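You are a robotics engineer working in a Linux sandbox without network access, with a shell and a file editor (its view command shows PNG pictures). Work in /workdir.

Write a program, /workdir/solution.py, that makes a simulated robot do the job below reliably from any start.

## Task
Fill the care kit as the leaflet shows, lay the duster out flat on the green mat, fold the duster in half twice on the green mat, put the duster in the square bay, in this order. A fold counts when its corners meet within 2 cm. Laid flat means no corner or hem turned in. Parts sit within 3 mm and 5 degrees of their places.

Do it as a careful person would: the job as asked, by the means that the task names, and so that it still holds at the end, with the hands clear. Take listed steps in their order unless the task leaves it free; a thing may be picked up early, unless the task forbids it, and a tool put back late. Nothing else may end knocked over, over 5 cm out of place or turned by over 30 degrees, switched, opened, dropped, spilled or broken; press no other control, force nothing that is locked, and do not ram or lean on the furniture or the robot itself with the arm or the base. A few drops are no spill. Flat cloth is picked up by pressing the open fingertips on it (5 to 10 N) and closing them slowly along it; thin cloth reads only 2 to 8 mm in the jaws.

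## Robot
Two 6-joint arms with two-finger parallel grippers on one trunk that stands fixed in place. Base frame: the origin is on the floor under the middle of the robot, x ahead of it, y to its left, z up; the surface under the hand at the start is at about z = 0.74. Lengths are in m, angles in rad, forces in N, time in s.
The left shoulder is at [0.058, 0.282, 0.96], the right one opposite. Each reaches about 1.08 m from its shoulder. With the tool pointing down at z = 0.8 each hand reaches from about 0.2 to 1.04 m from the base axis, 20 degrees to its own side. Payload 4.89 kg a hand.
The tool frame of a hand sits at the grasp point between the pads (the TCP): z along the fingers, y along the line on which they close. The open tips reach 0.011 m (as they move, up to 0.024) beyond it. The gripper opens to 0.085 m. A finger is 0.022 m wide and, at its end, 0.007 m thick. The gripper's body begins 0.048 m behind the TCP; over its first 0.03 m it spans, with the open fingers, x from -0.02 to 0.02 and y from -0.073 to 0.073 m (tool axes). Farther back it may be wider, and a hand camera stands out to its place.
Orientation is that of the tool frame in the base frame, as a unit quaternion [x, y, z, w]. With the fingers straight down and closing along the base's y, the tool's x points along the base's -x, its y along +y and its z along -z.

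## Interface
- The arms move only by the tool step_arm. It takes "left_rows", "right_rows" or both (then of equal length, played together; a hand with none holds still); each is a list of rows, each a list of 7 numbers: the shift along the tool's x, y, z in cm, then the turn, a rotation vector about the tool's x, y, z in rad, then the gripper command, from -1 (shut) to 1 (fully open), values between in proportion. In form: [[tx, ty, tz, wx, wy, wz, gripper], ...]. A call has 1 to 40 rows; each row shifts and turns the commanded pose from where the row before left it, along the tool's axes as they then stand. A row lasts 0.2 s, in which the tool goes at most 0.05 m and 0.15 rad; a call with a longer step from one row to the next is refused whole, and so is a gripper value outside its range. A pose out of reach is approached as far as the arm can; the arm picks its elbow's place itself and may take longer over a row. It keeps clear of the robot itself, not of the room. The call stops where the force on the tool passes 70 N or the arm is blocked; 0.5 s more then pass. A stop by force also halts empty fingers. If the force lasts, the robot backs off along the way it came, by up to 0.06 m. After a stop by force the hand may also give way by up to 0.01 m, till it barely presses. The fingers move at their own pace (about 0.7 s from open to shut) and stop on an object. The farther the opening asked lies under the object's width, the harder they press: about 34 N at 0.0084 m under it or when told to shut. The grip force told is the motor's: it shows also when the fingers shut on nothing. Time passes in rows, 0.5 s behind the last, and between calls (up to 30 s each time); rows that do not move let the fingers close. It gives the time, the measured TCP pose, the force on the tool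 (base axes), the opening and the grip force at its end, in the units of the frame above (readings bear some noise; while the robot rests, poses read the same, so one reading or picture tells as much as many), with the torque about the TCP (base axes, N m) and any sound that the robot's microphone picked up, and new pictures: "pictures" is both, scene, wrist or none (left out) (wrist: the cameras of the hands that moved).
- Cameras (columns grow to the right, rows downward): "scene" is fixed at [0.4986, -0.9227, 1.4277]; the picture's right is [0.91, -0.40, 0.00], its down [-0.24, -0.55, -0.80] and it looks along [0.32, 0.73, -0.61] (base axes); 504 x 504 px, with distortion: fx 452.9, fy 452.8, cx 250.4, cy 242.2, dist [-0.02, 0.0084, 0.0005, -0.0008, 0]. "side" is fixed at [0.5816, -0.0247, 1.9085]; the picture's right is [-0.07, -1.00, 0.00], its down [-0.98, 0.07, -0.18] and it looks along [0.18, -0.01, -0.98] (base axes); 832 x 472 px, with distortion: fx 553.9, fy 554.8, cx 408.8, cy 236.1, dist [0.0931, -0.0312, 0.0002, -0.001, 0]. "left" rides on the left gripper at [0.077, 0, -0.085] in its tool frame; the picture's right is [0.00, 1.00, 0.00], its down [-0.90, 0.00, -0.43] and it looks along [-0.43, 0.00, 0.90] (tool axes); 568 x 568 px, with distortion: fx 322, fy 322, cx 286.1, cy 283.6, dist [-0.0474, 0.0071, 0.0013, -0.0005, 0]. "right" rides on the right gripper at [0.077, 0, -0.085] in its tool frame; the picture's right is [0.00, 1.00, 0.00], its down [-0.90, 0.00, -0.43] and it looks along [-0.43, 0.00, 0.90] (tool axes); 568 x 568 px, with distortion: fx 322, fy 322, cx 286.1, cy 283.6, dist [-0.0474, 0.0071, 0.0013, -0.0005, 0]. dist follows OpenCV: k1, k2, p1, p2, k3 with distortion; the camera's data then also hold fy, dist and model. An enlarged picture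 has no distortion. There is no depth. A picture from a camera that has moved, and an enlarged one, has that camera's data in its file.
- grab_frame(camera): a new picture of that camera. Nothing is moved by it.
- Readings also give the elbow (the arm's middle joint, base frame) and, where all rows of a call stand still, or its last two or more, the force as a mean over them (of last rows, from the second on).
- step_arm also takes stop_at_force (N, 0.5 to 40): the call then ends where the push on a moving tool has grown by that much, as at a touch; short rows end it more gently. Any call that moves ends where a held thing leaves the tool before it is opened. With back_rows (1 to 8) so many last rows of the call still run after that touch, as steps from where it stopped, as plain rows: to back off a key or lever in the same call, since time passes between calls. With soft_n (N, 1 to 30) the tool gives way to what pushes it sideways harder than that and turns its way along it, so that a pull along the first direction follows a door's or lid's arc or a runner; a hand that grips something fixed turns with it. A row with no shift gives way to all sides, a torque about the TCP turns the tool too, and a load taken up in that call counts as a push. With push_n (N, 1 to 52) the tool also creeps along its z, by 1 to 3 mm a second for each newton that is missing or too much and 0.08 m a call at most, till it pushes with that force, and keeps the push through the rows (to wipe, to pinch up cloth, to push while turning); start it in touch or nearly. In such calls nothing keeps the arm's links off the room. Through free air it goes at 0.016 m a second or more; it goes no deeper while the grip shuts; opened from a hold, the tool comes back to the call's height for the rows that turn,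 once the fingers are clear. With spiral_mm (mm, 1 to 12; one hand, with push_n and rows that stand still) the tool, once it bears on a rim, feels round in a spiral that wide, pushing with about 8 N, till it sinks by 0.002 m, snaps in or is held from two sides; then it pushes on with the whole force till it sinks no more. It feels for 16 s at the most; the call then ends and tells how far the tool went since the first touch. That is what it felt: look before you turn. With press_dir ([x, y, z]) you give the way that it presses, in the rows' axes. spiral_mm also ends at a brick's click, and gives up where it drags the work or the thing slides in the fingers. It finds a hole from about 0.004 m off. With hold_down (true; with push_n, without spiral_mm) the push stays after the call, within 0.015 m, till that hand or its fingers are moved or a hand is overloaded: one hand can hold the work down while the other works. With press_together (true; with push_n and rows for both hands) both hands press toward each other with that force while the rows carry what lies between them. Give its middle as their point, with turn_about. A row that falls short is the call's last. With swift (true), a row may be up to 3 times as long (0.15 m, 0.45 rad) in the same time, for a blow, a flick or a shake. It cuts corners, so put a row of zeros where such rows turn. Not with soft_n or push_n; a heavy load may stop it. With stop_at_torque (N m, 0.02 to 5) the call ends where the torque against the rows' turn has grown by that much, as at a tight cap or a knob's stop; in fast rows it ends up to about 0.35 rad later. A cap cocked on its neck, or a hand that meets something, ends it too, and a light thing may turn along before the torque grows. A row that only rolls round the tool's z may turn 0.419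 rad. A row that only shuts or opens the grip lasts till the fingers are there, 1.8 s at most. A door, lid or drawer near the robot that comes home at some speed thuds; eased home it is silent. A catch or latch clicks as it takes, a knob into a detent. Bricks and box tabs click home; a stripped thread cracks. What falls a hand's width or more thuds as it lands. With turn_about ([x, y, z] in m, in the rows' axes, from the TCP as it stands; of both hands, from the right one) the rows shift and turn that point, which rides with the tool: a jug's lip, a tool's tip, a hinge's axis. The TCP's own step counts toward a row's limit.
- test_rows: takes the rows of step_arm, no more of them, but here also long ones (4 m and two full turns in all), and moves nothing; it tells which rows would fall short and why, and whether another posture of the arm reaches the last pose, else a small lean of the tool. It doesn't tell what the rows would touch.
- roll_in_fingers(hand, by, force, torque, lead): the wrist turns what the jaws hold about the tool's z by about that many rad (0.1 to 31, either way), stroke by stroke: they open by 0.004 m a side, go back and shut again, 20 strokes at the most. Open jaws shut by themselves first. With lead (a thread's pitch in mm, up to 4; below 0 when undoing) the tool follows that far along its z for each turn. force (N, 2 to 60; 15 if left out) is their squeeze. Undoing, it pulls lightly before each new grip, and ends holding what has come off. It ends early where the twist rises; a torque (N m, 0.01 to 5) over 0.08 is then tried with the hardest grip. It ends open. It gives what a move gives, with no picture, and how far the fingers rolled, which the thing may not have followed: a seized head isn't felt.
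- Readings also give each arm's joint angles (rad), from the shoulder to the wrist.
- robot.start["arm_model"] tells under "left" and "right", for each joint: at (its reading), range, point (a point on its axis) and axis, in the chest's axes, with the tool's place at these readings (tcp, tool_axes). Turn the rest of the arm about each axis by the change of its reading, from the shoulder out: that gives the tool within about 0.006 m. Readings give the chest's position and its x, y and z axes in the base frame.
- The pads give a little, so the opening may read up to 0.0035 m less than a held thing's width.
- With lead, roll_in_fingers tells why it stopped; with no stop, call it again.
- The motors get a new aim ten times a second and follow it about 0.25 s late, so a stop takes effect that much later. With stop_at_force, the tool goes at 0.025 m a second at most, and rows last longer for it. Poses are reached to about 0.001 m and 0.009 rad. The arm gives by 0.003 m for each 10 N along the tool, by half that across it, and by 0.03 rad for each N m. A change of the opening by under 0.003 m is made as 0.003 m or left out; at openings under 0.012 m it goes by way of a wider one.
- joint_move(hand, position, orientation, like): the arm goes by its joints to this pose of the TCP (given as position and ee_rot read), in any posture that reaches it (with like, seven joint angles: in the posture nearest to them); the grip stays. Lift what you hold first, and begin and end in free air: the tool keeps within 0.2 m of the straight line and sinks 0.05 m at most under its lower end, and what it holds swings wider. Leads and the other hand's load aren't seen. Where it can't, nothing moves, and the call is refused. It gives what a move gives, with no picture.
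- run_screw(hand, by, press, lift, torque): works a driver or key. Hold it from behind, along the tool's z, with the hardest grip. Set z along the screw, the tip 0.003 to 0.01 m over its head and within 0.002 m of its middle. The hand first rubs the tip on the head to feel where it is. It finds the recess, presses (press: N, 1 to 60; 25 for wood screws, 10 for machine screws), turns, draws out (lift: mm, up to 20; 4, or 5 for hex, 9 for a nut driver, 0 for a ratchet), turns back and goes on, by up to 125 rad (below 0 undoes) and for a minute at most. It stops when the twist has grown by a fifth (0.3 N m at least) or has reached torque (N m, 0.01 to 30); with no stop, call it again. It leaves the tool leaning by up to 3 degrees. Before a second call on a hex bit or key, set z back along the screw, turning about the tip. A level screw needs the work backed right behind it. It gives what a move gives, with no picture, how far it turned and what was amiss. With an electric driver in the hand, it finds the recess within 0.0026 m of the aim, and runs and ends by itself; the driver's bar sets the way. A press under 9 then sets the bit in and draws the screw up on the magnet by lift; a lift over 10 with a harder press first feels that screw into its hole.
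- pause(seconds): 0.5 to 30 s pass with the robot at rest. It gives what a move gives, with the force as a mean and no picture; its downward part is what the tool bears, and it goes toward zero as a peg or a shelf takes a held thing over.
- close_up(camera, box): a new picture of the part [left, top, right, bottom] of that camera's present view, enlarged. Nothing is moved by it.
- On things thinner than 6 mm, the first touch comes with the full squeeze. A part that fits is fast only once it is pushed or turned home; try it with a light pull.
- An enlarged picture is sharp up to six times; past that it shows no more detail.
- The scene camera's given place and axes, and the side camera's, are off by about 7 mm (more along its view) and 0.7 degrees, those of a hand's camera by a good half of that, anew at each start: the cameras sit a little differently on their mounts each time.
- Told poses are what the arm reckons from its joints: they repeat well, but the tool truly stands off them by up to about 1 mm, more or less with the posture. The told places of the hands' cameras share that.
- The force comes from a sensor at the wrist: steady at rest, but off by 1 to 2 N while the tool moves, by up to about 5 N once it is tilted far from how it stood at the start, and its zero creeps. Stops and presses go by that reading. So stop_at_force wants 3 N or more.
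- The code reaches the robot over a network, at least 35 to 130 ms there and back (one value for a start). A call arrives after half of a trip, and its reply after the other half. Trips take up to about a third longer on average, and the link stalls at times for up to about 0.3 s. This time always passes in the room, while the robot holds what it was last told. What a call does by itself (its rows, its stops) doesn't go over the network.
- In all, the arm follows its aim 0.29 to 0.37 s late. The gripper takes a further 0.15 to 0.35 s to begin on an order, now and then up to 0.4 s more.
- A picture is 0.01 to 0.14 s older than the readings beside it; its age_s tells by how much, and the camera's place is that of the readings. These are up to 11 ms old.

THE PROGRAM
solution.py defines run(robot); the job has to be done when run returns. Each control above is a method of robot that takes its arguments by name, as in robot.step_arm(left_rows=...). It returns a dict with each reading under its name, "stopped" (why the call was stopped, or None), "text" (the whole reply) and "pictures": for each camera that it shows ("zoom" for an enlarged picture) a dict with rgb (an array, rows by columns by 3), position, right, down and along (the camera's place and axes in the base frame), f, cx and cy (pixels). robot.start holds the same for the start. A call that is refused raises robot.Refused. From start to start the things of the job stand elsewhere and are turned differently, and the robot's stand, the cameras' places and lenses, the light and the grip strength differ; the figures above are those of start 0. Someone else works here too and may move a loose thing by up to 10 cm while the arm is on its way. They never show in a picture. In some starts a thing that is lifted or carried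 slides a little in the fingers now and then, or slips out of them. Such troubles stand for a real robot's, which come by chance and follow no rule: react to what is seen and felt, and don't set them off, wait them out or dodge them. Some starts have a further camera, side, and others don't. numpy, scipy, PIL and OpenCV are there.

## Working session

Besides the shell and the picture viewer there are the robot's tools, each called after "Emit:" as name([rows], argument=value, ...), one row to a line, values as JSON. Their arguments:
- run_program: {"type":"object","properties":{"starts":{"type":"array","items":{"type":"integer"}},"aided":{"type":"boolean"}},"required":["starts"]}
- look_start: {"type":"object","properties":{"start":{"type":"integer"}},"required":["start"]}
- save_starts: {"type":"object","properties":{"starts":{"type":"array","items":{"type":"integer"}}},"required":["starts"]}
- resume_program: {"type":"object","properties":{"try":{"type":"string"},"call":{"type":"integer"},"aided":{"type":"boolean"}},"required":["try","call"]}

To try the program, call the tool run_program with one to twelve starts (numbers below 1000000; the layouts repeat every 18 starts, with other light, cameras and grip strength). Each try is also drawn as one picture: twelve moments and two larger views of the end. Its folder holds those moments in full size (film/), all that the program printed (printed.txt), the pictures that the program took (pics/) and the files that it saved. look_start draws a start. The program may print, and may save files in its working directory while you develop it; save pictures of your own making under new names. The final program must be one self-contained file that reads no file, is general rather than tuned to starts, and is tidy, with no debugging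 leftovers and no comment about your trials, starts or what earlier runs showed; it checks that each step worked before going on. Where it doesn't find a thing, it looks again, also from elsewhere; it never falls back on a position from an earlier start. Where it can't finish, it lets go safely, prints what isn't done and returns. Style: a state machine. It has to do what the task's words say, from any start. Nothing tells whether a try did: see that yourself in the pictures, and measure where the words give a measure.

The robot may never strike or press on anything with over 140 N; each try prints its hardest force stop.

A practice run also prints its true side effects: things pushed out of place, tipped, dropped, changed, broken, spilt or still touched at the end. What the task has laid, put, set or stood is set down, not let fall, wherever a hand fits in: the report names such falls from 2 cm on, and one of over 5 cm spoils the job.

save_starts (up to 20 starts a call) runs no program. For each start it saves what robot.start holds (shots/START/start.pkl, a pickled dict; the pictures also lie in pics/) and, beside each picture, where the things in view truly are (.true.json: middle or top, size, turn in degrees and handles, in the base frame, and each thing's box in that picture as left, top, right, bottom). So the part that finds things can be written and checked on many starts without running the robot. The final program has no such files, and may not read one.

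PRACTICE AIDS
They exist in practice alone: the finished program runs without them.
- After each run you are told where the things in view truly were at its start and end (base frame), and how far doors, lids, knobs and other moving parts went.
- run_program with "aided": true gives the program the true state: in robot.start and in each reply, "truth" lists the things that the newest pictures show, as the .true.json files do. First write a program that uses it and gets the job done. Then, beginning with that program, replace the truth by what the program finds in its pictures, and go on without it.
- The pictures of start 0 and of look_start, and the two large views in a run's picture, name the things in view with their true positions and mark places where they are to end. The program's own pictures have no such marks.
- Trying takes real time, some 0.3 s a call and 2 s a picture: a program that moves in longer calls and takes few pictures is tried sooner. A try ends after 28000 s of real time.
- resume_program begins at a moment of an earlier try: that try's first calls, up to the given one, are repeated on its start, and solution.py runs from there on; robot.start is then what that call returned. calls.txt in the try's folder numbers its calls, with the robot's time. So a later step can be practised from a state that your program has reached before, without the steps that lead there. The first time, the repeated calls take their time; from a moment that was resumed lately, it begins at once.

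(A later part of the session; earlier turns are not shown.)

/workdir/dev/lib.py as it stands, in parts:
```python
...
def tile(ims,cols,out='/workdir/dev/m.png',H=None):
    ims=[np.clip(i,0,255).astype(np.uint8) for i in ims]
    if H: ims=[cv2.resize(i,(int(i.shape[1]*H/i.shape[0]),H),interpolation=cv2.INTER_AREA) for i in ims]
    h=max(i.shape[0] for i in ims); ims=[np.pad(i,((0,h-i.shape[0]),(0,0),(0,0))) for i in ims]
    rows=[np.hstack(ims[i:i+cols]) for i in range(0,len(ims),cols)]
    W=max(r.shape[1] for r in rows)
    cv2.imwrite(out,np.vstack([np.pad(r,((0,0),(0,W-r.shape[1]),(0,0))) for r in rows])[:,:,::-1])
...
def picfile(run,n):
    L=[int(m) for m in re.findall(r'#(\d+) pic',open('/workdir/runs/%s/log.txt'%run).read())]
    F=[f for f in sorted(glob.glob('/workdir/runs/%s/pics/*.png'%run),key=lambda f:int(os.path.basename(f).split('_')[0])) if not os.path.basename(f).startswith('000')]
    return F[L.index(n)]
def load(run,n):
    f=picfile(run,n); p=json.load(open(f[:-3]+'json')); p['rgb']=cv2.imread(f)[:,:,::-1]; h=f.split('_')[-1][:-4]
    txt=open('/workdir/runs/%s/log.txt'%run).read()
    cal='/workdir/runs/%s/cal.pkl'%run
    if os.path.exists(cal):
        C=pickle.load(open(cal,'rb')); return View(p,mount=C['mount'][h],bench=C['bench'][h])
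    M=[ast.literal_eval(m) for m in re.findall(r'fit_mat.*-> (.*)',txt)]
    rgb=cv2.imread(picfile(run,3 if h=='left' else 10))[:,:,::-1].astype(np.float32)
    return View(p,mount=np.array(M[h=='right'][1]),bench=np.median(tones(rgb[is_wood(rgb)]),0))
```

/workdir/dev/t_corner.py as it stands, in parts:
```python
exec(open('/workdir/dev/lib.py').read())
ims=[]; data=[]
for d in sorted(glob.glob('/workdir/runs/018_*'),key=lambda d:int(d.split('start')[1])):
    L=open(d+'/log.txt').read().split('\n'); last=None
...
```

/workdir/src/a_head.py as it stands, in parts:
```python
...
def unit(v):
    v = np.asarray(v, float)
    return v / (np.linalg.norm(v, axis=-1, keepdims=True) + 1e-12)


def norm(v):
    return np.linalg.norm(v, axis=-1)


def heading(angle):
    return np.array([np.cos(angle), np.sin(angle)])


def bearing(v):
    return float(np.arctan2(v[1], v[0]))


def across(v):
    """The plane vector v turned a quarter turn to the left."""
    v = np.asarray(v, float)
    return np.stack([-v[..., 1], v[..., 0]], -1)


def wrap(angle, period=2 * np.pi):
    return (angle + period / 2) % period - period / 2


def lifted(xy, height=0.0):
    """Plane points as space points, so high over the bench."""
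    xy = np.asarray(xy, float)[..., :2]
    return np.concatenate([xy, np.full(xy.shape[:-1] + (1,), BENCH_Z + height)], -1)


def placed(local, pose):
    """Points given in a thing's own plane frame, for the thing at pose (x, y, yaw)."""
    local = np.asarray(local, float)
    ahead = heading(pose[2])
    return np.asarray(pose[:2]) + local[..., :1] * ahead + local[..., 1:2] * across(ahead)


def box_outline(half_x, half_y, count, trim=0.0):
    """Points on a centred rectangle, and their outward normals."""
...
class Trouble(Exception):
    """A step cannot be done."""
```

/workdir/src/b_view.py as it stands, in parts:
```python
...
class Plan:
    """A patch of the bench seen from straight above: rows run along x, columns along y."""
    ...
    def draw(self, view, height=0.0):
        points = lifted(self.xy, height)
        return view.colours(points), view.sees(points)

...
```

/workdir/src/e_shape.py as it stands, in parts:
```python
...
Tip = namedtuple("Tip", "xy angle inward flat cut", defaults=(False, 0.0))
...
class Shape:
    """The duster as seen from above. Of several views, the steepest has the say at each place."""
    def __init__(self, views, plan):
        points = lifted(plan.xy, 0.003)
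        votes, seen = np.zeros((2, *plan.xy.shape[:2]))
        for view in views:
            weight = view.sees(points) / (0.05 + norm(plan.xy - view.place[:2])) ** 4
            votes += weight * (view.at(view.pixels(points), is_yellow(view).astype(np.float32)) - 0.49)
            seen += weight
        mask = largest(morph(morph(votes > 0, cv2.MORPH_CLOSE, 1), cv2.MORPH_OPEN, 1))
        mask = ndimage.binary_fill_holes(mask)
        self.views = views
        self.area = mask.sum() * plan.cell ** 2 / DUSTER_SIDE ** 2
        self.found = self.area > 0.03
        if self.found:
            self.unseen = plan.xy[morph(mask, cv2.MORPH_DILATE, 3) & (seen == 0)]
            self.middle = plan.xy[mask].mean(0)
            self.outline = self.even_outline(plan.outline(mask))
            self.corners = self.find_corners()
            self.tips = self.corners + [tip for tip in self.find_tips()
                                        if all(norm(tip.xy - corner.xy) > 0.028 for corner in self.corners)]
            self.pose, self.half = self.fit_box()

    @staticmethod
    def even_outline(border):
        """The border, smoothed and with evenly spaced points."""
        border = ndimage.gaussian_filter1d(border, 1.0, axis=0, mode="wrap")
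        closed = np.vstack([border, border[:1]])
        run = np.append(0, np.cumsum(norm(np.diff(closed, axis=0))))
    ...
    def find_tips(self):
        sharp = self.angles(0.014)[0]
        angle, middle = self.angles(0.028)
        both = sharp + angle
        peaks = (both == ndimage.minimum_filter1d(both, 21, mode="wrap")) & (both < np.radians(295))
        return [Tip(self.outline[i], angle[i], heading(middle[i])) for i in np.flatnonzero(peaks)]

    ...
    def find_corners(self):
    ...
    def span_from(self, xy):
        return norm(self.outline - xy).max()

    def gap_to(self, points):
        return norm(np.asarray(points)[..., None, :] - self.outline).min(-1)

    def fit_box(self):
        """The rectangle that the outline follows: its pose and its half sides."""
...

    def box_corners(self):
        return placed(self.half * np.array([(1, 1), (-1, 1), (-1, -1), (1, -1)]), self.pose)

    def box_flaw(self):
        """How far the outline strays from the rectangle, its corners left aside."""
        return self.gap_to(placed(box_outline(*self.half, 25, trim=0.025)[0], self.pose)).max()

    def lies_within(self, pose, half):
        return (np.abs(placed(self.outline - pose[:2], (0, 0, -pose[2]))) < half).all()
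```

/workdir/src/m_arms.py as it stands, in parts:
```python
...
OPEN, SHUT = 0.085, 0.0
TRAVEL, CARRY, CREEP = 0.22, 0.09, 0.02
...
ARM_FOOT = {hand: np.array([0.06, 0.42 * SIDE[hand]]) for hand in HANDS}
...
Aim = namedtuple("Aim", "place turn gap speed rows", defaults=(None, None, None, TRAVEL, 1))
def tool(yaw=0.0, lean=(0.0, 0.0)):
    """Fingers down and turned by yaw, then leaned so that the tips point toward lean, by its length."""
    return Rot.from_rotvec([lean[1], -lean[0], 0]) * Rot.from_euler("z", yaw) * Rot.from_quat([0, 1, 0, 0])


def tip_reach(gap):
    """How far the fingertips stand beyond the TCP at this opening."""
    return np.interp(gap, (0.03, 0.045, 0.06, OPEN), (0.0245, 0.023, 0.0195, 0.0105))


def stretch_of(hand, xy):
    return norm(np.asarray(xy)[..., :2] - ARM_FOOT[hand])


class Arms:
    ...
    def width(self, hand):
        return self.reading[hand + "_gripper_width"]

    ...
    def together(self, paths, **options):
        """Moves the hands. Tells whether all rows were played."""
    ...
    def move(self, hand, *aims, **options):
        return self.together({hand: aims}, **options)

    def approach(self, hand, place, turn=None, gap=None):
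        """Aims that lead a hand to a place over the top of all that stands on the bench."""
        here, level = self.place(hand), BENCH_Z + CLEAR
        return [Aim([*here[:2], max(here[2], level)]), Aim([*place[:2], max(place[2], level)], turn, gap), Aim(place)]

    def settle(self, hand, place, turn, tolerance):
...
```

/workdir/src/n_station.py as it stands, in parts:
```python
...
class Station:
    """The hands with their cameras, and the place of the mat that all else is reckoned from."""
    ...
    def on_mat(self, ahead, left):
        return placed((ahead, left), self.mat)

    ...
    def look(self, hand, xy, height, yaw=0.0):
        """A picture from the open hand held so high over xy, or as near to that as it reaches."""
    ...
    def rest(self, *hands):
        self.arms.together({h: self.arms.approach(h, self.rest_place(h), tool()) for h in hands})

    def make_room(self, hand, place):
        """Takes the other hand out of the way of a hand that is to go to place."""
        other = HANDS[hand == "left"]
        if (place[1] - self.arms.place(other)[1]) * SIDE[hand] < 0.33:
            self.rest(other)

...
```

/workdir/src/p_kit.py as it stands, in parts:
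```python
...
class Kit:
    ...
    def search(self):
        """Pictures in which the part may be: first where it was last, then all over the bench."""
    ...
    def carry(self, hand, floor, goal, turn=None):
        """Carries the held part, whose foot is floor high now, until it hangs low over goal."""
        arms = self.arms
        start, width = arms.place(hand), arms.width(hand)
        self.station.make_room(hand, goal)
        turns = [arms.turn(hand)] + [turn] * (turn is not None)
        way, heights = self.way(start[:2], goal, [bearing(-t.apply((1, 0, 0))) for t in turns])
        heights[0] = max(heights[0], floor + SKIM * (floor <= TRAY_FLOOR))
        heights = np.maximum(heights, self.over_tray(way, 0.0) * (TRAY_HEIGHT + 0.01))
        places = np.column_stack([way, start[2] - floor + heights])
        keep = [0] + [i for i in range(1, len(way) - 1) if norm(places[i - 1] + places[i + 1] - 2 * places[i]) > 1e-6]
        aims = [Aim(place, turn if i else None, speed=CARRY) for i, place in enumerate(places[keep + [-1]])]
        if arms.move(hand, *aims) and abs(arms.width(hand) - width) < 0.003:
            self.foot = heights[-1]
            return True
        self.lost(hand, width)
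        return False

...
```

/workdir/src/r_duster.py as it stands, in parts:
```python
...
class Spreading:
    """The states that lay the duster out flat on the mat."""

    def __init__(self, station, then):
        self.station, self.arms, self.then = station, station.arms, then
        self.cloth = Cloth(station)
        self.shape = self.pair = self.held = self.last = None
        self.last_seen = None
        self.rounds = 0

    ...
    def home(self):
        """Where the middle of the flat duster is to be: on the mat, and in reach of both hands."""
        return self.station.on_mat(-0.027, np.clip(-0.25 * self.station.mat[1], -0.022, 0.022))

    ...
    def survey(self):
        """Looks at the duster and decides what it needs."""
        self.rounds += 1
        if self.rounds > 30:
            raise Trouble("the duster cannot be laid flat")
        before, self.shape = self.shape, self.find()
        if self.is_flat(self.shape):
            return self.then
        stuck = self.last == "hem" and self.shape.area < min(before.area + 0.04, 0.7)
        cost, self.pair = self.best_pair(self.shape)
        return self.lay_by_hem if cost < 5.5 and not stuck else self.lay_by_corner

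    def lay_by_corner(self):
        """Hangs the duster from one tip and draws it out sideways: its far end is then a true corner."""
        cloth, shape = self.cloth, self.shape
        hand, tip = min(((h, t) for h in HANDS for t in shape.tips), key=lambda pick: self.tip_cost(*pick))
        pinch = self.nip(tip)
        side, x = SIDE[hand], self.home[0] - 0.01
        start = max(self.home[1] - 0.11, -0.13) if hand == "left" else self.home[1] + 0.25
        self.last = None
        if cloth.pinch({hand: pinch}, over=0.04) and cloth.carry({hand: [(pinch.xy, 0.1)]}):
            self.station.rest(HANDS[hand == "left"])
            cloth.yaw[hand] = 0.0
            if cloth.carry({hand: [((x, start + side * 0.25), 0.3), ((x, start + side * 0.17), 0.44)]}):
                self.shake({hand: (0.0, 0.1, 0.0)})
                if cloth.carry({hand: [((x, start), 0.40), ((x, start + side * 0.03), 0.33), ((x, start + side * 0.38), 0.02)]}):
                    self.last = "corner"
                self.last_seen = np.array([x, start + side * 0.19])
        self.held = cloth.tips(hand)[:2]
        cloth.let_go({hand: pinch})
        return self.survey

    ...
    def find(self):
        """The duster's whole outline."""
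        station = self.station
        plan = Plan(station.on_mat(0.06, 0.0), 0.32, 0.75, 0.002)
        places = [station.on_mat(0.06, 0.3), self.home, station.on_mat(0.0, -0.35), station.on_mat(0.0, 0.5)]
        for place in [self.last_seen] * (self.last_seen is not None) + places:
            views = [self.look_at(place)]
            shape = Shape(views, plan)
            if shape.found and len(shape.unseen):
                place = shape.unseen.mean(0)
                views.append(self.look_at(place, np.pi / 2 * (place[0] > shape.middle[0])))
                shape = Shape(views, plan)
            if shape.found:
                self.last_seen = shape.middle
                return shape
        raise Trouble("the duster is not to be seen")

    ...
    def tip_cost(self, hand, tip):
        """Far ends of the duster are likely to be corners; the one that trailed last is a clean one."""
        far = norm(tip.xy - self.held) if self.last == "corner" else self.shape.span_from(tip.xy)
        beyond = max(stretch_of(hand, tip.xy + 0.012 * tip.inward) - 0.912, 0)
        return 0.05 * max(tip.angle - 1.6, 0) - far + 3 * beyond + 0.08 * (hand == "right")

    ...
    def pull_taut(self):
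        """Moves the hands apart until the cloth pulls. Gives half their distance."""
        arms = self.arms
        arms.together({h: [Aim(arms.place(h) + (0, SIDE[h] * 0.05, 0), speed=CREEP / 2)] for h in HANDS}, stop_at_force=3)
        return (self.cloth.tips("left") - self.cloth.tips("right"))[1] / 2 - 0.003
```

View /workdir/dev/m.png

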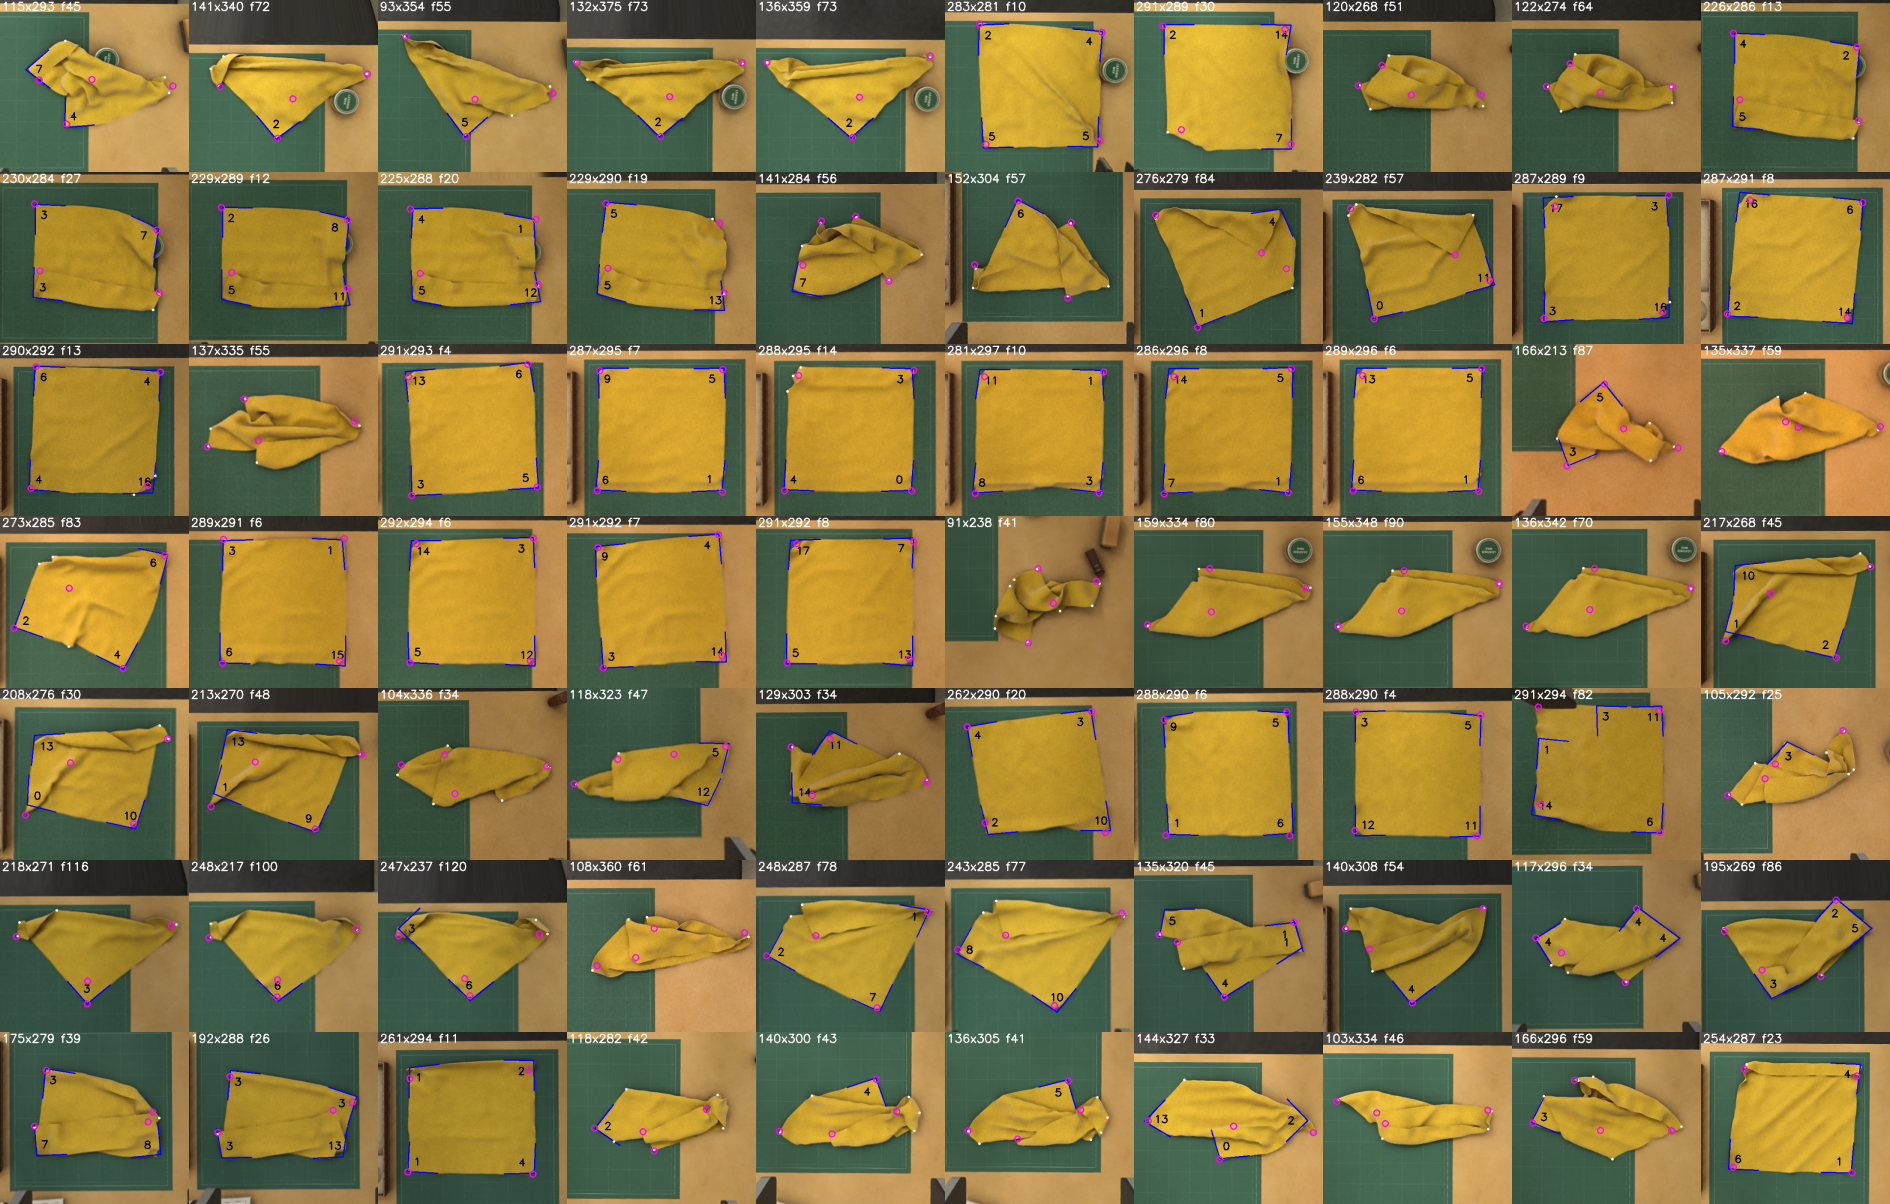

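```bash
cd /workdir; python3 - <<'EOF'
import re
s=open('src/m_arms.py').read()
s=s.replace('''def stretch_of(hand, xy):
    return norm(np.asarray(xy)[..., :2] - ARM_FOOT[hand])
''','''def unwound(hand, yaw):
    """The same yaw, within the one full turn that keeps the hand's wrist from winding up."""
    return wrap(yaw + SIDE[hand]) - SIDE[hand]


def yaw_of(turn):
    return bearing(-turn.apply((1, 0, 0)))


def stretch_of(hand, xy):
    return norm(np.asarray(xy)[..., :2] - ARM_FOOT[hand])


def room_between(places):
    """How far the two arms stay apart, seen from above, with the hands upright at these places."""
    lines = []
    for hand, xy in zip(HANDS, places):
        way = heading(bearing(xy - ARM_FOOT[hand]) + SIDE[hand] * np.arcsin(0.133 / stretch_of(hand, xy)))
        wrist = xy - 0.1 * way
        forearm = wrist + SIDE[hand] * 0.133 * across(way)
        lines.append(np.vstack([np.linspace(xy, wrist, 4), np.linspace(wrist, forearm, 5),
                                np.linspace(forearm, forearm - 0.4 * way, 12)]))
    return norm(lines[0][:, None] - lines[1]).min()
''')
s=s.replace('''        return [Aim([*here[:2], max(here[2], level)]), Aim([*place[:2], max(place[2], level)], turn, gap), Aim(place)]
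''','''        first, last = (np.append(end[:2], max(end[2], level)) for end in (here, place))
        turn = self.turn(hand) if turn is None else turn
        halfway = tool(np.mean([unwound(hand, yaw_of(end)) for end in (self.turn(hand), turn)]))
        return [Aim(first), Aim((first + last) / 2, halfway, gap), Aim(last, turn), Aim(place)]
''')
open('src/m_arms.py','w').write(s)
s=open('src/p_kit.py').read()
s=s.replace("[bearing(-t.apply((1, 0, 0))) for t in turns]","[yaw_of(t) for t in turns]")
open('src/p_kit.py','w').write(s)
s=open('src/e_shape.py').read()
s=s.replace('''            self.corners = self.find_corners()
            self.tips = self.corners + [tip for tip in self.find_tips()
                                        if all(norm(tip.xy - corner.xy) > 0.028 for corner in self.corners)]
            self.pose, self.half = self.fit_box()
''','''            self.pose, self.half = self.fit_box()
            self.flaw = self.gap_to(placed(box_outline(*self.half, 25, trim=0.025)[0], self.pose)).max()
            self.open = self.area > 0.84 and self.flaw < 0.022
            self.tips = self.find_corners()
            self.tips += [tip for tip in (self.box_corners() if self.open else self.find_tips())
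                          if all(norm(tip.xy - corner.xy) > 0.03 for corner in self.tips)]
''')
a=s.index('    def box_corners'); b=s.index('    def lies_within')
s=s[:a]+'''    def box_corners(self):
        places = placed(self.half * np.array([(1, 1), (-1, 1), (-1, -1), (1, -1)]), self.pose)
        return [Tip(xy, np.pi / 2, unit(self.pose[:2] - xy), True, self.gap_to(xy)) for xy in places]

    def nearest(self, xy):
        return self.outline[np.argmin(norm(self.outline - xy))]

'''+s[b:]
open('src/e_shape.py','w').write(s)
EOF
cat > src/q_cloth.py <<'EOF'


# ---------------------------------------------------------------- handling the duster

# Where the fingertips are to meet, along which line they close, and from what opening.
# With stay, the hand follows so that the finger that closing points to stays in its place.
Pinch = namedtuple("Pinch", "xy closing gap stay", defaults=(0.0,))


def reach_at(height):
    """How far from its foot an upright hand reaches with its TCP so high over the bench."""
    return np.interp(height, (0.03, 0.13, 0.33, 0.43), (0.912, 0.895, 0.835, 0.775))


class Duster:
    """Finding, pinching, carrying and letting go of the duster. Places are those of the fingertips."""

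    def __init__(self, station):
        self.station, self.arms = station, station.arms
        self.yaw = dict.fromkeys(HANDS, 0.0)
        self.lean = dict.fromkeys(HANDS, 0.0)
        self.shape = self.expected = None

    # ---- looking

    def find(self):
        """Looks for the duster, first where it is expected, and keeps its whole outline."""
        station = self.station
        places = [station.on_mat(*place) for place in ((0.06, 0.3), (0.0, 0.0), (0.0, -0.35), (0.0, 0.5))]
        for place in [self.expected] * (self.expected is not None) + places:
            shape = self.outline([self.look_at(place)])
            if shape.found and len(shape.unseen):
                place = shape.unseen.mean(0)
                shape = self.outline(shape.views + [self.look_at(place, np.pi / 2 * (place[0] > shape.middle[0]))])
            if shape.found:
                self.shape, self.expected = shape, shape.middle
                return shape
        raise Trouble("the duster is not to be seen")

    def outline(self, views):
        return Shape(views, Plan(self.station.on_mat(0.06, 0.0), 0.32, 0.75, 0.002))

    def look_at(self, xy, turned=0.0):
        hand = HANDS[int(xy[1] < 0)]
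        return self.station.look(hand, (max(xy[0], 0.7), xy[1] + SIDE[hand] * 0.02), 0.33, -SIDE[hand] * turned)

    def look_at_corners(self):
        """Adds a view from straight above each corner, in which a raised corner does not pass for a flat one."""
        views = list(self.shape.views)
        for corner in sorted(self.shape.box_corners(), key=lambda corner: corner.xy[1]):
            hand = HANDS[int(corner.xy[1] < self.shape.middle[1])]
            views.append(self.station.look(hand, corner.xy + 0.077 * corner.inward, 0.15, bearing(corner.inward)))
        shape = self.outline(views)
        self.shape = shape if shape.found else self.find()
        return self.shape

    # ---- handling

    def tips(self, hand):
        return self.arms.place(hand) + self.arms.turn(hand).apply(tip_reach(self.arms.gap[hand]) * UP)

    def aim(self, hand, xy, height, gap=SHUT, level=False, **options):
        """Fingertips to a place, the hand leaning outward as far as it must to reach it.

        With level it leans only in the way that keeps both fingertips equally low.
        """
        out = np.asarray(xy[:2]) - ARM_FOOT[hand]
        way = heading(self.yaw[hand]) if level or self.lean[hand] else unit(out)
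        share = way @ unit(out)
        lean = max(norm(out) - reach_at(height + 0.025), 0) / 0.22 * share / max(share ** 2, 0.05)
        lean = self.lean[hand] or (np.clip(lean, -0.6, 0.6) if level else min(lean, 0.95))
        turn = tool(self.yaw[hand], lean * way)
        return Aim(lifted(xy, height + 0.011 * abs(np.sin(lean))) - turn.apply(tip_reach(gap) * UP), turn, gap, **options)

    def face(self, hand, closing, inward):
        """Sets the hand's yaw so that it closes along a line, with its camera on the side away from inward."""
        ahead = across(closing)
        self.yaw[hand] = unwound(hand, bearing(ahead if ahead @ inward > 0 else -ahead))

    def holds(self, hand):
        return self.arms.gap[hand] == SHUT and self.arms.width(hand) > 0.0007

    def pinch(self, pinches, over=0.02):
        """Presses the open fingertips on the cloth and closes them along it. Tells whether all hands hold cloth."""
        arms, push = self.arms, V.get('push', 8)
        if len(pinches) == 1:
            (hand, pinch), = pinches.items()
            self.face(hand, pinch.closing, heading(-SIDE[hand] * 0.6))
            self.station.make_room(hand, pinch.xy)
        else:
            for hand, other in zip(HANDS, HANDS[::-1]):
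                self.face(hand, pinches[hand].closing, pinches[other].xy - pinches[hand].xy)
            self.station.rest(*HANDS)
        above = {h: self.aim(h, p.xy, over, p.gap, level=True) for h, p in pinches.items()}
        if not arms.together({h: arms.approach(h, a.place, a.turn, a.gap) for h, a in above.items()}):
            return False
        arms.together({h: [self.aim(h, p.xy, 0.003, p.gap, level=True, speed=CREEP)] for h, p in pinches.items()},
                      stop_at_force=4)
        arms.together({h: [Aim(rows=2)] for h in pinches}, push_n=push)
        arms.together({h: self.stroke(h, p) for h, p in pinches.items()}, push_n=push)
        return all(map(self.holds, pinches))

    def stroke(self, hand, pinch):
        """Aims that shut the fingers slowly."""
        way = pinch.gap - 0.013
        shift = np.append((pinch.stay + 0.05) * way / 2 * pinch.closing, 0.0)
        return [Aim(self.arms.place(hand) + share * shift, gap=pinch.gap - share * way)
                for share in (0.25, 0.5, 0.75, 1.0)] + [Aim(gap=SHUT, rows=2)]

    def carry(self, ways, **options):
        """Leads the fingertips along ways, lists of (xy, height). Tells whether the cloth is still held."""
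        done = self.arms.together({h: [self.aim(h, *point, **options) for point in way] for h, way in ways.items()})
        return done and all(map(self.holds, ways))

    def let_go(self, hands, gap=0.036, floor=0.004):
        """Lowers the hands until they touch or are at floor, opens them and lifts them."""
        arms = self.arms
        here = {h: self.tips(h) for h in hands}
        if any(place[2] > BENCH_Z + floor + 0.025 for place in here.values()):
            arms.together({h: [self.aim(h, here[h], floor + 0.025, level=True, speed=CARRY)] for h in hands})
        arms.together({h: [self.aim(h, here[h], floor, level=True, speed=CREEP)] for h in hands}, stop_at_force=3)
        arms.together({h: [Aim(gap=gap)] for h in hands})
        arms.together({h: [Aim(arms.place(h) + rise * UP, speed=speed) for rise, speed in ((0.02, 0.05), (0.07, CARRY))]
                       for h in hands})
        self.lean = dict.fromkeys(HANDS, 0.0)

    def brush(self, corner):
        """Skims outward over a corner with the shut fingers, which turns it back if it stands up."""
        hand = min(HANDS, key=lambda h: stretch_of(h, corner.xy))
        start, end = corner.xy + 0.045 * corner.inward, corner.xy - 0.006 * corner.inward
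        self.face(hand, corner.inward, heading(-SIDE[hand] * 0.6))
        self.station.make_room(hand, corner.xy)
        above = self.aim(hand, start, 0.02)
        self.arms.move(hand, *self.arms.approach(hand, above.place, above.turn, SHUT))
        self.arms.move(hand, *(self.aim(hand, xy, V.get('skim', 0.004), speed=CREEP) for xy in (start, end)), stop_at_force=4)
        self.arms.move(hand, Aim(self.arms.place(hand) + 0.04 * UP, speed=CARRY))

    def shake(self, hand):
        swing = 100 * self.arms.turn(hand).inv().apply((0.0, 0.1, 0.0))
        rows = [[*(way * swing).tolist(), 0, 0, 0, -1] for way in (1, -1) * 3]
        self.arms.reading = self.arms.robot.step_arm(**{hand + "_rows": rows}, swift=True)

    def pull_taut(self):
        """Moves the hands apart until the cloth pulls. Gives half their distance."""
        def half():
            return (self.tips("left") - self.tips("right"))[1] / 2

        way = min(0.205 - half(), 0.06)
        self.arms.together({h: [Aim(self.arms.place(h) + (0, SIDE[h] * way, 0), speed=CREEP / 2)] for h in HANDS},
                           stop_at_force=3)
        return half() - 0.003
EOF
cat > src/r_spread.py <<'EOF'


# ---------------------------------------------------------------- spreading the duster

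HANG = 0.315
CLEAN_CUT = 0.009

# What was last done to the duster, and where the fingers left it.
Lay = namedtuple("Lay", "kind held")


class Spreading:
    """The states that lay the duster out flat on the mat."""

    def __init__(self, duster):
        self.duster, self.station = duster, duster.station
        self.then = None
        self.last = Lay(None, [])
        self.pair = None
        self.rounds = self.misses = self.idle = 0
        self.best_area = 0.0
        self.brushed = False
        self.chance = np.random.default_rng(0)

    @property
    def home(self):
        """Where the middle of the flat duster is to be: on the mat, and in reach of both hands."""
        return self.station.on_mat(-0.025, np.clip(-0.25 * self.station.mat[1], -0.02, 0.02))

    # ---- states

    def survey(self):
        """Looks at the duster and decides what it needs."""
        self.rounds += 1
        if self.rounds > V.get('rounds', 45):
            raise Trouble("the duster cannot be laid flat")
        shape = self.duster.find()
        if shape.open:
            shape = self.duster.look_at_corners()
            if self.is_flat(shape):
                return self.then
            if self.turned_corners(shape) and not self.brushed:
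                return self.brush_corners
        self.idle = 0 if shape.open or shape.area > self.best_area + 0.04 else self.idle + (self.misses != 1)
        self.best_area = max(self.best_area, shape.area)
        cost, self.pair = self.best_pair(shape)
        if self.last.kind == "corner" and cost > 2.5:
            cost, self.pair = min((cost, self.pair), self.diagonal(shape), key=lambda option: option[0])
        return self.lay_by_hem if cost < (7.0 if self.last.kind else 2.5) and self.idle < 3 else self.lay_by_corner

    def brush_corners(self):
        for corner in self.turned_corners(self.duster.shape):
            self.duster.brush(corner)
        self.brushed = True
        return self.survey

    def lay_by_corner(self):
        """Hangs the duster from one tip and draws it out sideways: its far end is then a true corner."""
        duster = self.duster
        hand, tip = min(((h, t) for h in HANDS for t in duster.shape.tips), key=lambda pick: self.tip_cost(*pick))
        pinch = self.pinch_at(tip, heading(-SIDE[hand] * 1.0), 0.012)
        side, x = SIDE[hand], self.home[0] - 0.01
        start = max(self.home[1] - 0.11, -0.13) if hand == "left" else self.home[1] + 0.25
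        done = duster.pinch({hand: pinch}, over=0.04) and duster.carry({hand: [(pinch.xy, 0.1)]})
        if done:
            self.station.rest(HANDS[hand == "left"])
            duster.yaw[hand] = -side * 0.5
            done = duster.carry({hand: [((x, start + side * 0.25), 0.3), ((x, start + side * 0.17), 0.44)]})
        if done:
            duster.shake(hand)
            duster.expected = np.array([x, start + side * 0.19])
            done = duster.carry({hand: [((x, start), 0.40), ((x, start + side * 0.03), 0.33), ((x, start + side * 0.38), 0.02)]})
            self.best_area = 0.0
        return self.finish("corner", [hand], done)

    def lay_by_hem(self):
        """Hangs the duster from two tips and draws it out over the mat.

        The same face stays up, unless a corner that is tucked under has to be got at.
        """
        duster, shape, (left, right) = self.duster, self.duster.shape, self.pair
        along = unit(left.xy - right.xy)
        clean = self.is_hem(shape, left, right)
        pinches = {hand: self.pinch_at(tip, -SIDE[hand] * along, V.get('along', 0.032)) for hand, tip in zip(HANDS, self.pair)}
        half = norm(pinches["left"].xy - pinches["right"].xy) / 2 - (0.001 if clean else 0.008)
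        flip = self.last.kind == "clean" and any(corner is not left and corner is not right
                                                  for corner in self.turned_corners(shape))
        ahead = np.sign(across(along) @ (shape.middle - left.xy)) * (-1 if flip else 1)

        def both(*points):
            y = self.home[1] if clean else max(self.home[1] + 0.01, self.station.mat[1] - 0.125 + half)
            return {h: [((self.home[0] + ahead * x, y + SIDE[h] * half), height) for x, height in points] for h in HANDS}

        done = duster.pinch(pinches) and duster.carry({h: [(p.xy, 0.08)] for h, p in pinches.items()})
        if done:
            for hand, pinch in pinches.items():
                duster.yaw[hand] = -SIDE[hand] * np.pi / 2 if pinch.stay else duster.yaw[hand] + np.pi / 2 - bearing(along)
            duster.expected = self.home
            done = duster.carry(both((0.0, 0.25), (-0.10, HANG)))
        if done:
            half = half if clean else duster.pull_taut()
            done = duster.carry(both((-0.155, HANG - 0.02), (-0.145, HANG - 0.05), (0.08, 0.05), (0.12, 0.012)))
        return self.finish("flip" if flip else "clean" if clean and shape.open else "hem", HANDS, done)

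    def finish(self, kind, hands, done):
        if done:
            self.last, self.brushed = Lay(kind, [self.duster.tips(hand)[:2] for hand in hands]), False
        self.misses = 0 if done else self.misses + 1
        self.duster.let_go(hands)
        return self.survey

    # ---- judging

    def turned_corners(self, shape):
        return [tip for tip in shape.tips if tip.cut > CLEAN_CUT] if shape.open else []

    def is_flat(self, shape):
        return (shape.open and shape.half.min() > 0.141 and shape.flaw < 0.012 and not self.turned_corners(shape)
                and shape.lies_within(self.station.mat, MAT_SIDE / 2))

    @staticmethod
    def is_hem(shape, left, right):
        """Whether two tips are flat corners with a whole, straight hem between them."""
        return (left.flat and right.flat and abs(norm(left.xy - right.xy) - 0.295) < 0.015
                and shape.gap_to(np.linspace(left.xy, right.xy, 11)[1:-1]).max() < 0.015)

    # ---- planning

    def awkwardness(self, hand, tip):
        """What speaks against this hand taking this tip: the reach, and the tray beside the mat."""
        xy = tip.xy + 0.025 * tip.inward
        return max(stretch_of(hand, xy) - 0.92, 0) / 0.01 + max(self.station.mat[1] - 0.17 - xy[1], 0) / 0.005

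    def luck(self):
        """A little chance, so that what has failed is not repeated for ever."""
        return self.chance.random() * min(self.misses + self.idle, 3)

    def tip_cost(self, hand, tip):
        """Far ends of the duster are likely to be corners; the one that trailed last is a clean one."""
        far = norm(tip.xy - self.last.held[0]) if self.last.kind == "corner" else self.duster.shape.span_from(tip.xy)
        return (0.05 * max(tip.angle - 1.6, 0) - far + 0.03 * self.awkwardness(hand, tip)
                + 0.08 * (hand == "right") + 0.02 * self.luck())

    def pairs(self, shape):
        """The pairs of tips, left one first, that the hands can take together, and how awkward that is."""
        for left in shape.tips:
            for right in shape.tips:
                hem = left.xy - right.xy
                if norm(hem) > 0.21 and hem[1] > -0.2 * norm(hem):
                    room = room_between([tip.xy + 0.03 * tip.inward for tip in (left, right)])
                    if room > 0.12:
                        yield left, right, (self.awkwardness("left", left) + self.awkwardness("right", right)
                                            + 0.8 * abs(unit(hem)[0]) + 0.5 * self.luck())

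    def best_pair(self, shape):
        """The two tips that are most like the ends of one hem, and how unlike they are."""
        options = [(np.inf, None)]
        for left, right, cost in self.pairs(shape):
            hem = left.xy - right.xy
            sides = (shape.outline - left.xy) @ across(unit(hem))
            cost += max((norm(hem) - 0.302) / 0.008, (0.29 - norm(hem)) / 0.025, 0) + min(sides.max(), -sides.min()) / 0.04
            for tip, way in ((left, -unit(hem)), (right, unit(hem))):
                if tip.flat:
                    cost += min(abs(np.arccos(tip.inward @ way) - np.pi / 4) / 0.4, 1.0) + 20 * max(tip.cut - CLEAN_CUT, 0)
                elif shape.span_from(tip.xy) > 0.32 and shape.span_from(tip.xy) > shape.length - 0.012:
                    cost += 0.6
                else:
                    cost += 1.0 + min(abs(tip.angle - np.pi / 2) / 0.5, 1.5)
            if len(self.last.held) == 2 and all(norm(np.array(self.last.held) - tip.xy).min() < 0.075 for tip in (left, right)):
                cost += 3.0
            options.append((cost, (left, right)))
        return min(options, key=lambda option: option[0])

    def diagonal(self, shape):
        """The two ends of the drawn-out duster. Laid from these it is a triangle, whose point is a third corner."""
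        options = [(2.5 + cost + (shape.length - norm(left.xy - right.xy)) / 0.02 + max(0.32 - shape.length, 0) / 0.01,
                    (left, right)) for left, right, cost in self.pairs(shape)]
        return min(options + [(np.inf, None)], key=lambda option: option[0])

    def pinch_at(self, tip, toward, along):
        """A square tip is pinched across the edge that runs most nearly toward; any other is nipped off.

        The very corner is spared where that can be done, as it keeps a bend.
        """
        gap = 0.036 + 0.005 * (self.misses % 3)
        if not tip.flat and abs(tip.angle - np.pi / 2) > 0.4:
            return Pinch(tip.xy + (gap / 2 - 0.004) * tip.inward, tip.inward, gap + 0.004)
        side = np.sign(across(tip.inward) @ toward) or 1.0
        edge = heading(bearing(tip.inward) + side * tip.angle / 2)
        foot = self.duster.shape.nearest(tip.xy + (along if tip.flat else 0.012) * edge)
        inward = -side * across(edge)
        return Pinch(foot + (gap / 2 + 0.006) * inward, inward, gap, 0.95)
EOF
rm src/r_duster.py
python3 - <<'EOF'
s=open('/workdir/src/e_shape.py').read()
s=s.replace("            self.pose, self.half = self.fit_box()\n","            self.length = max(self.span_from(xy) for xy in self.outline[::2])\n            self.pose, self.half = self.fit_box()\n")
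open('/workdir/src/e_shape.py','w').write(s)
EOF
cat > dev/t_pair.py <<'EOF'
exec(open('/workdir/dev/lib.py').read()); V={}
ims=[]; tally=Counter()
class O: pass
for d in sorted(glob.glob('/workdir/runs/018_*'),key=lambda d:int(d.split('start')[1])):
    L=open(d+'/log.txt').read().split('\n'); last=None; C=pickle.load(open(d+'/cal.pkl','rb'))
    st=Station.__new__(Station); st.mat=C['mat']; st.arms=None; du=Duster(st); sp=Spreading(du); prev=None
    for l in L:
        m=re.search(r'#(\d+) pic',l)
        if m: last=int(m.group(1))
        if 'let_go' in l: held=[np.array(ast.literal_eval(x))[:2] for x in re.findall(r' [lr](\[.*?\])',l)]; sp.last=Lay('corner' if len(held)==1 else 'hem',held)
        if l.startswith('SHAPE') and int(l.split()[1])>0:
            v=load(os.path.basename(d),last); K=np.array(ast.literal_eval(l.split('corners ')[1]))
            c=K[:,:2].mean(0); sh=du.shape=Shape([v],Plan(c,0.3,0.35,0.002))
            cost,pair=sp.best_pair(sh); kind='H'
            if sp.last.kind=='corner' and cost>2.5:
                c2,p2=sp.diagonal(sh)
                if c2<cost: cost,pair,kind=c2,p2,'D'
            plan=Plan(sh.middle,0.2,0.22,0.001); im=plan.draw(v,0.003)[0].clip(0,255).astype(np.uint8).copy()
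            def px(p): q=(np.asarray(p)[:2]-plan.origin)/plan.cell; return int(round(q[1])),int(round(q[0]))
            for p in K: cv2.circle(im,px(p),7,(255,0,255),2)
            res='-'
            if pair:
                al=unit(pair[0].xy-pair[1].xy)
                for h,t in zip(HANDS,pair):
                    p=sp.pinch_at(t,-SIDE[h]*al,0.032)
                    for s in (1,-1): cv2.line(im,px(p.xy+s*p.closing*(p.gap/2+0.0035)+0.011*across(p.closing)),px(p.xy+s*p.closing*(p.gap/2+0.0035)-0.011*across(p.closing)),(0,0,255) if h=='left' else (255,0,0),6)
                ids=[int(np.argmin(norm(K[:,:2]-t.xy))) if norm(K[:,:2]-t.xy).min()<0.025 else None for t in pair]
                res='bad' if None in ids else 'adj' if (ids[0]-ids[1])%2 else 'diag'
            tally[kind,res]+=1
            cv2.putText(im,'%s %.1f %s %s'%(kind,cost,res,sp.last.kind),(4,28),0,1.1,(255,255,255),2)
            ims.append(im)
tile(ims,10,H=172); print(tally)
EOF
timeout 500 python3 dev/t_pair.py
```

```text
Counter({('H', 'adj'): 40, ('H', 'bad'): 15, ('D', 'diag'): 9, ('D', 'bad'): 6})
```

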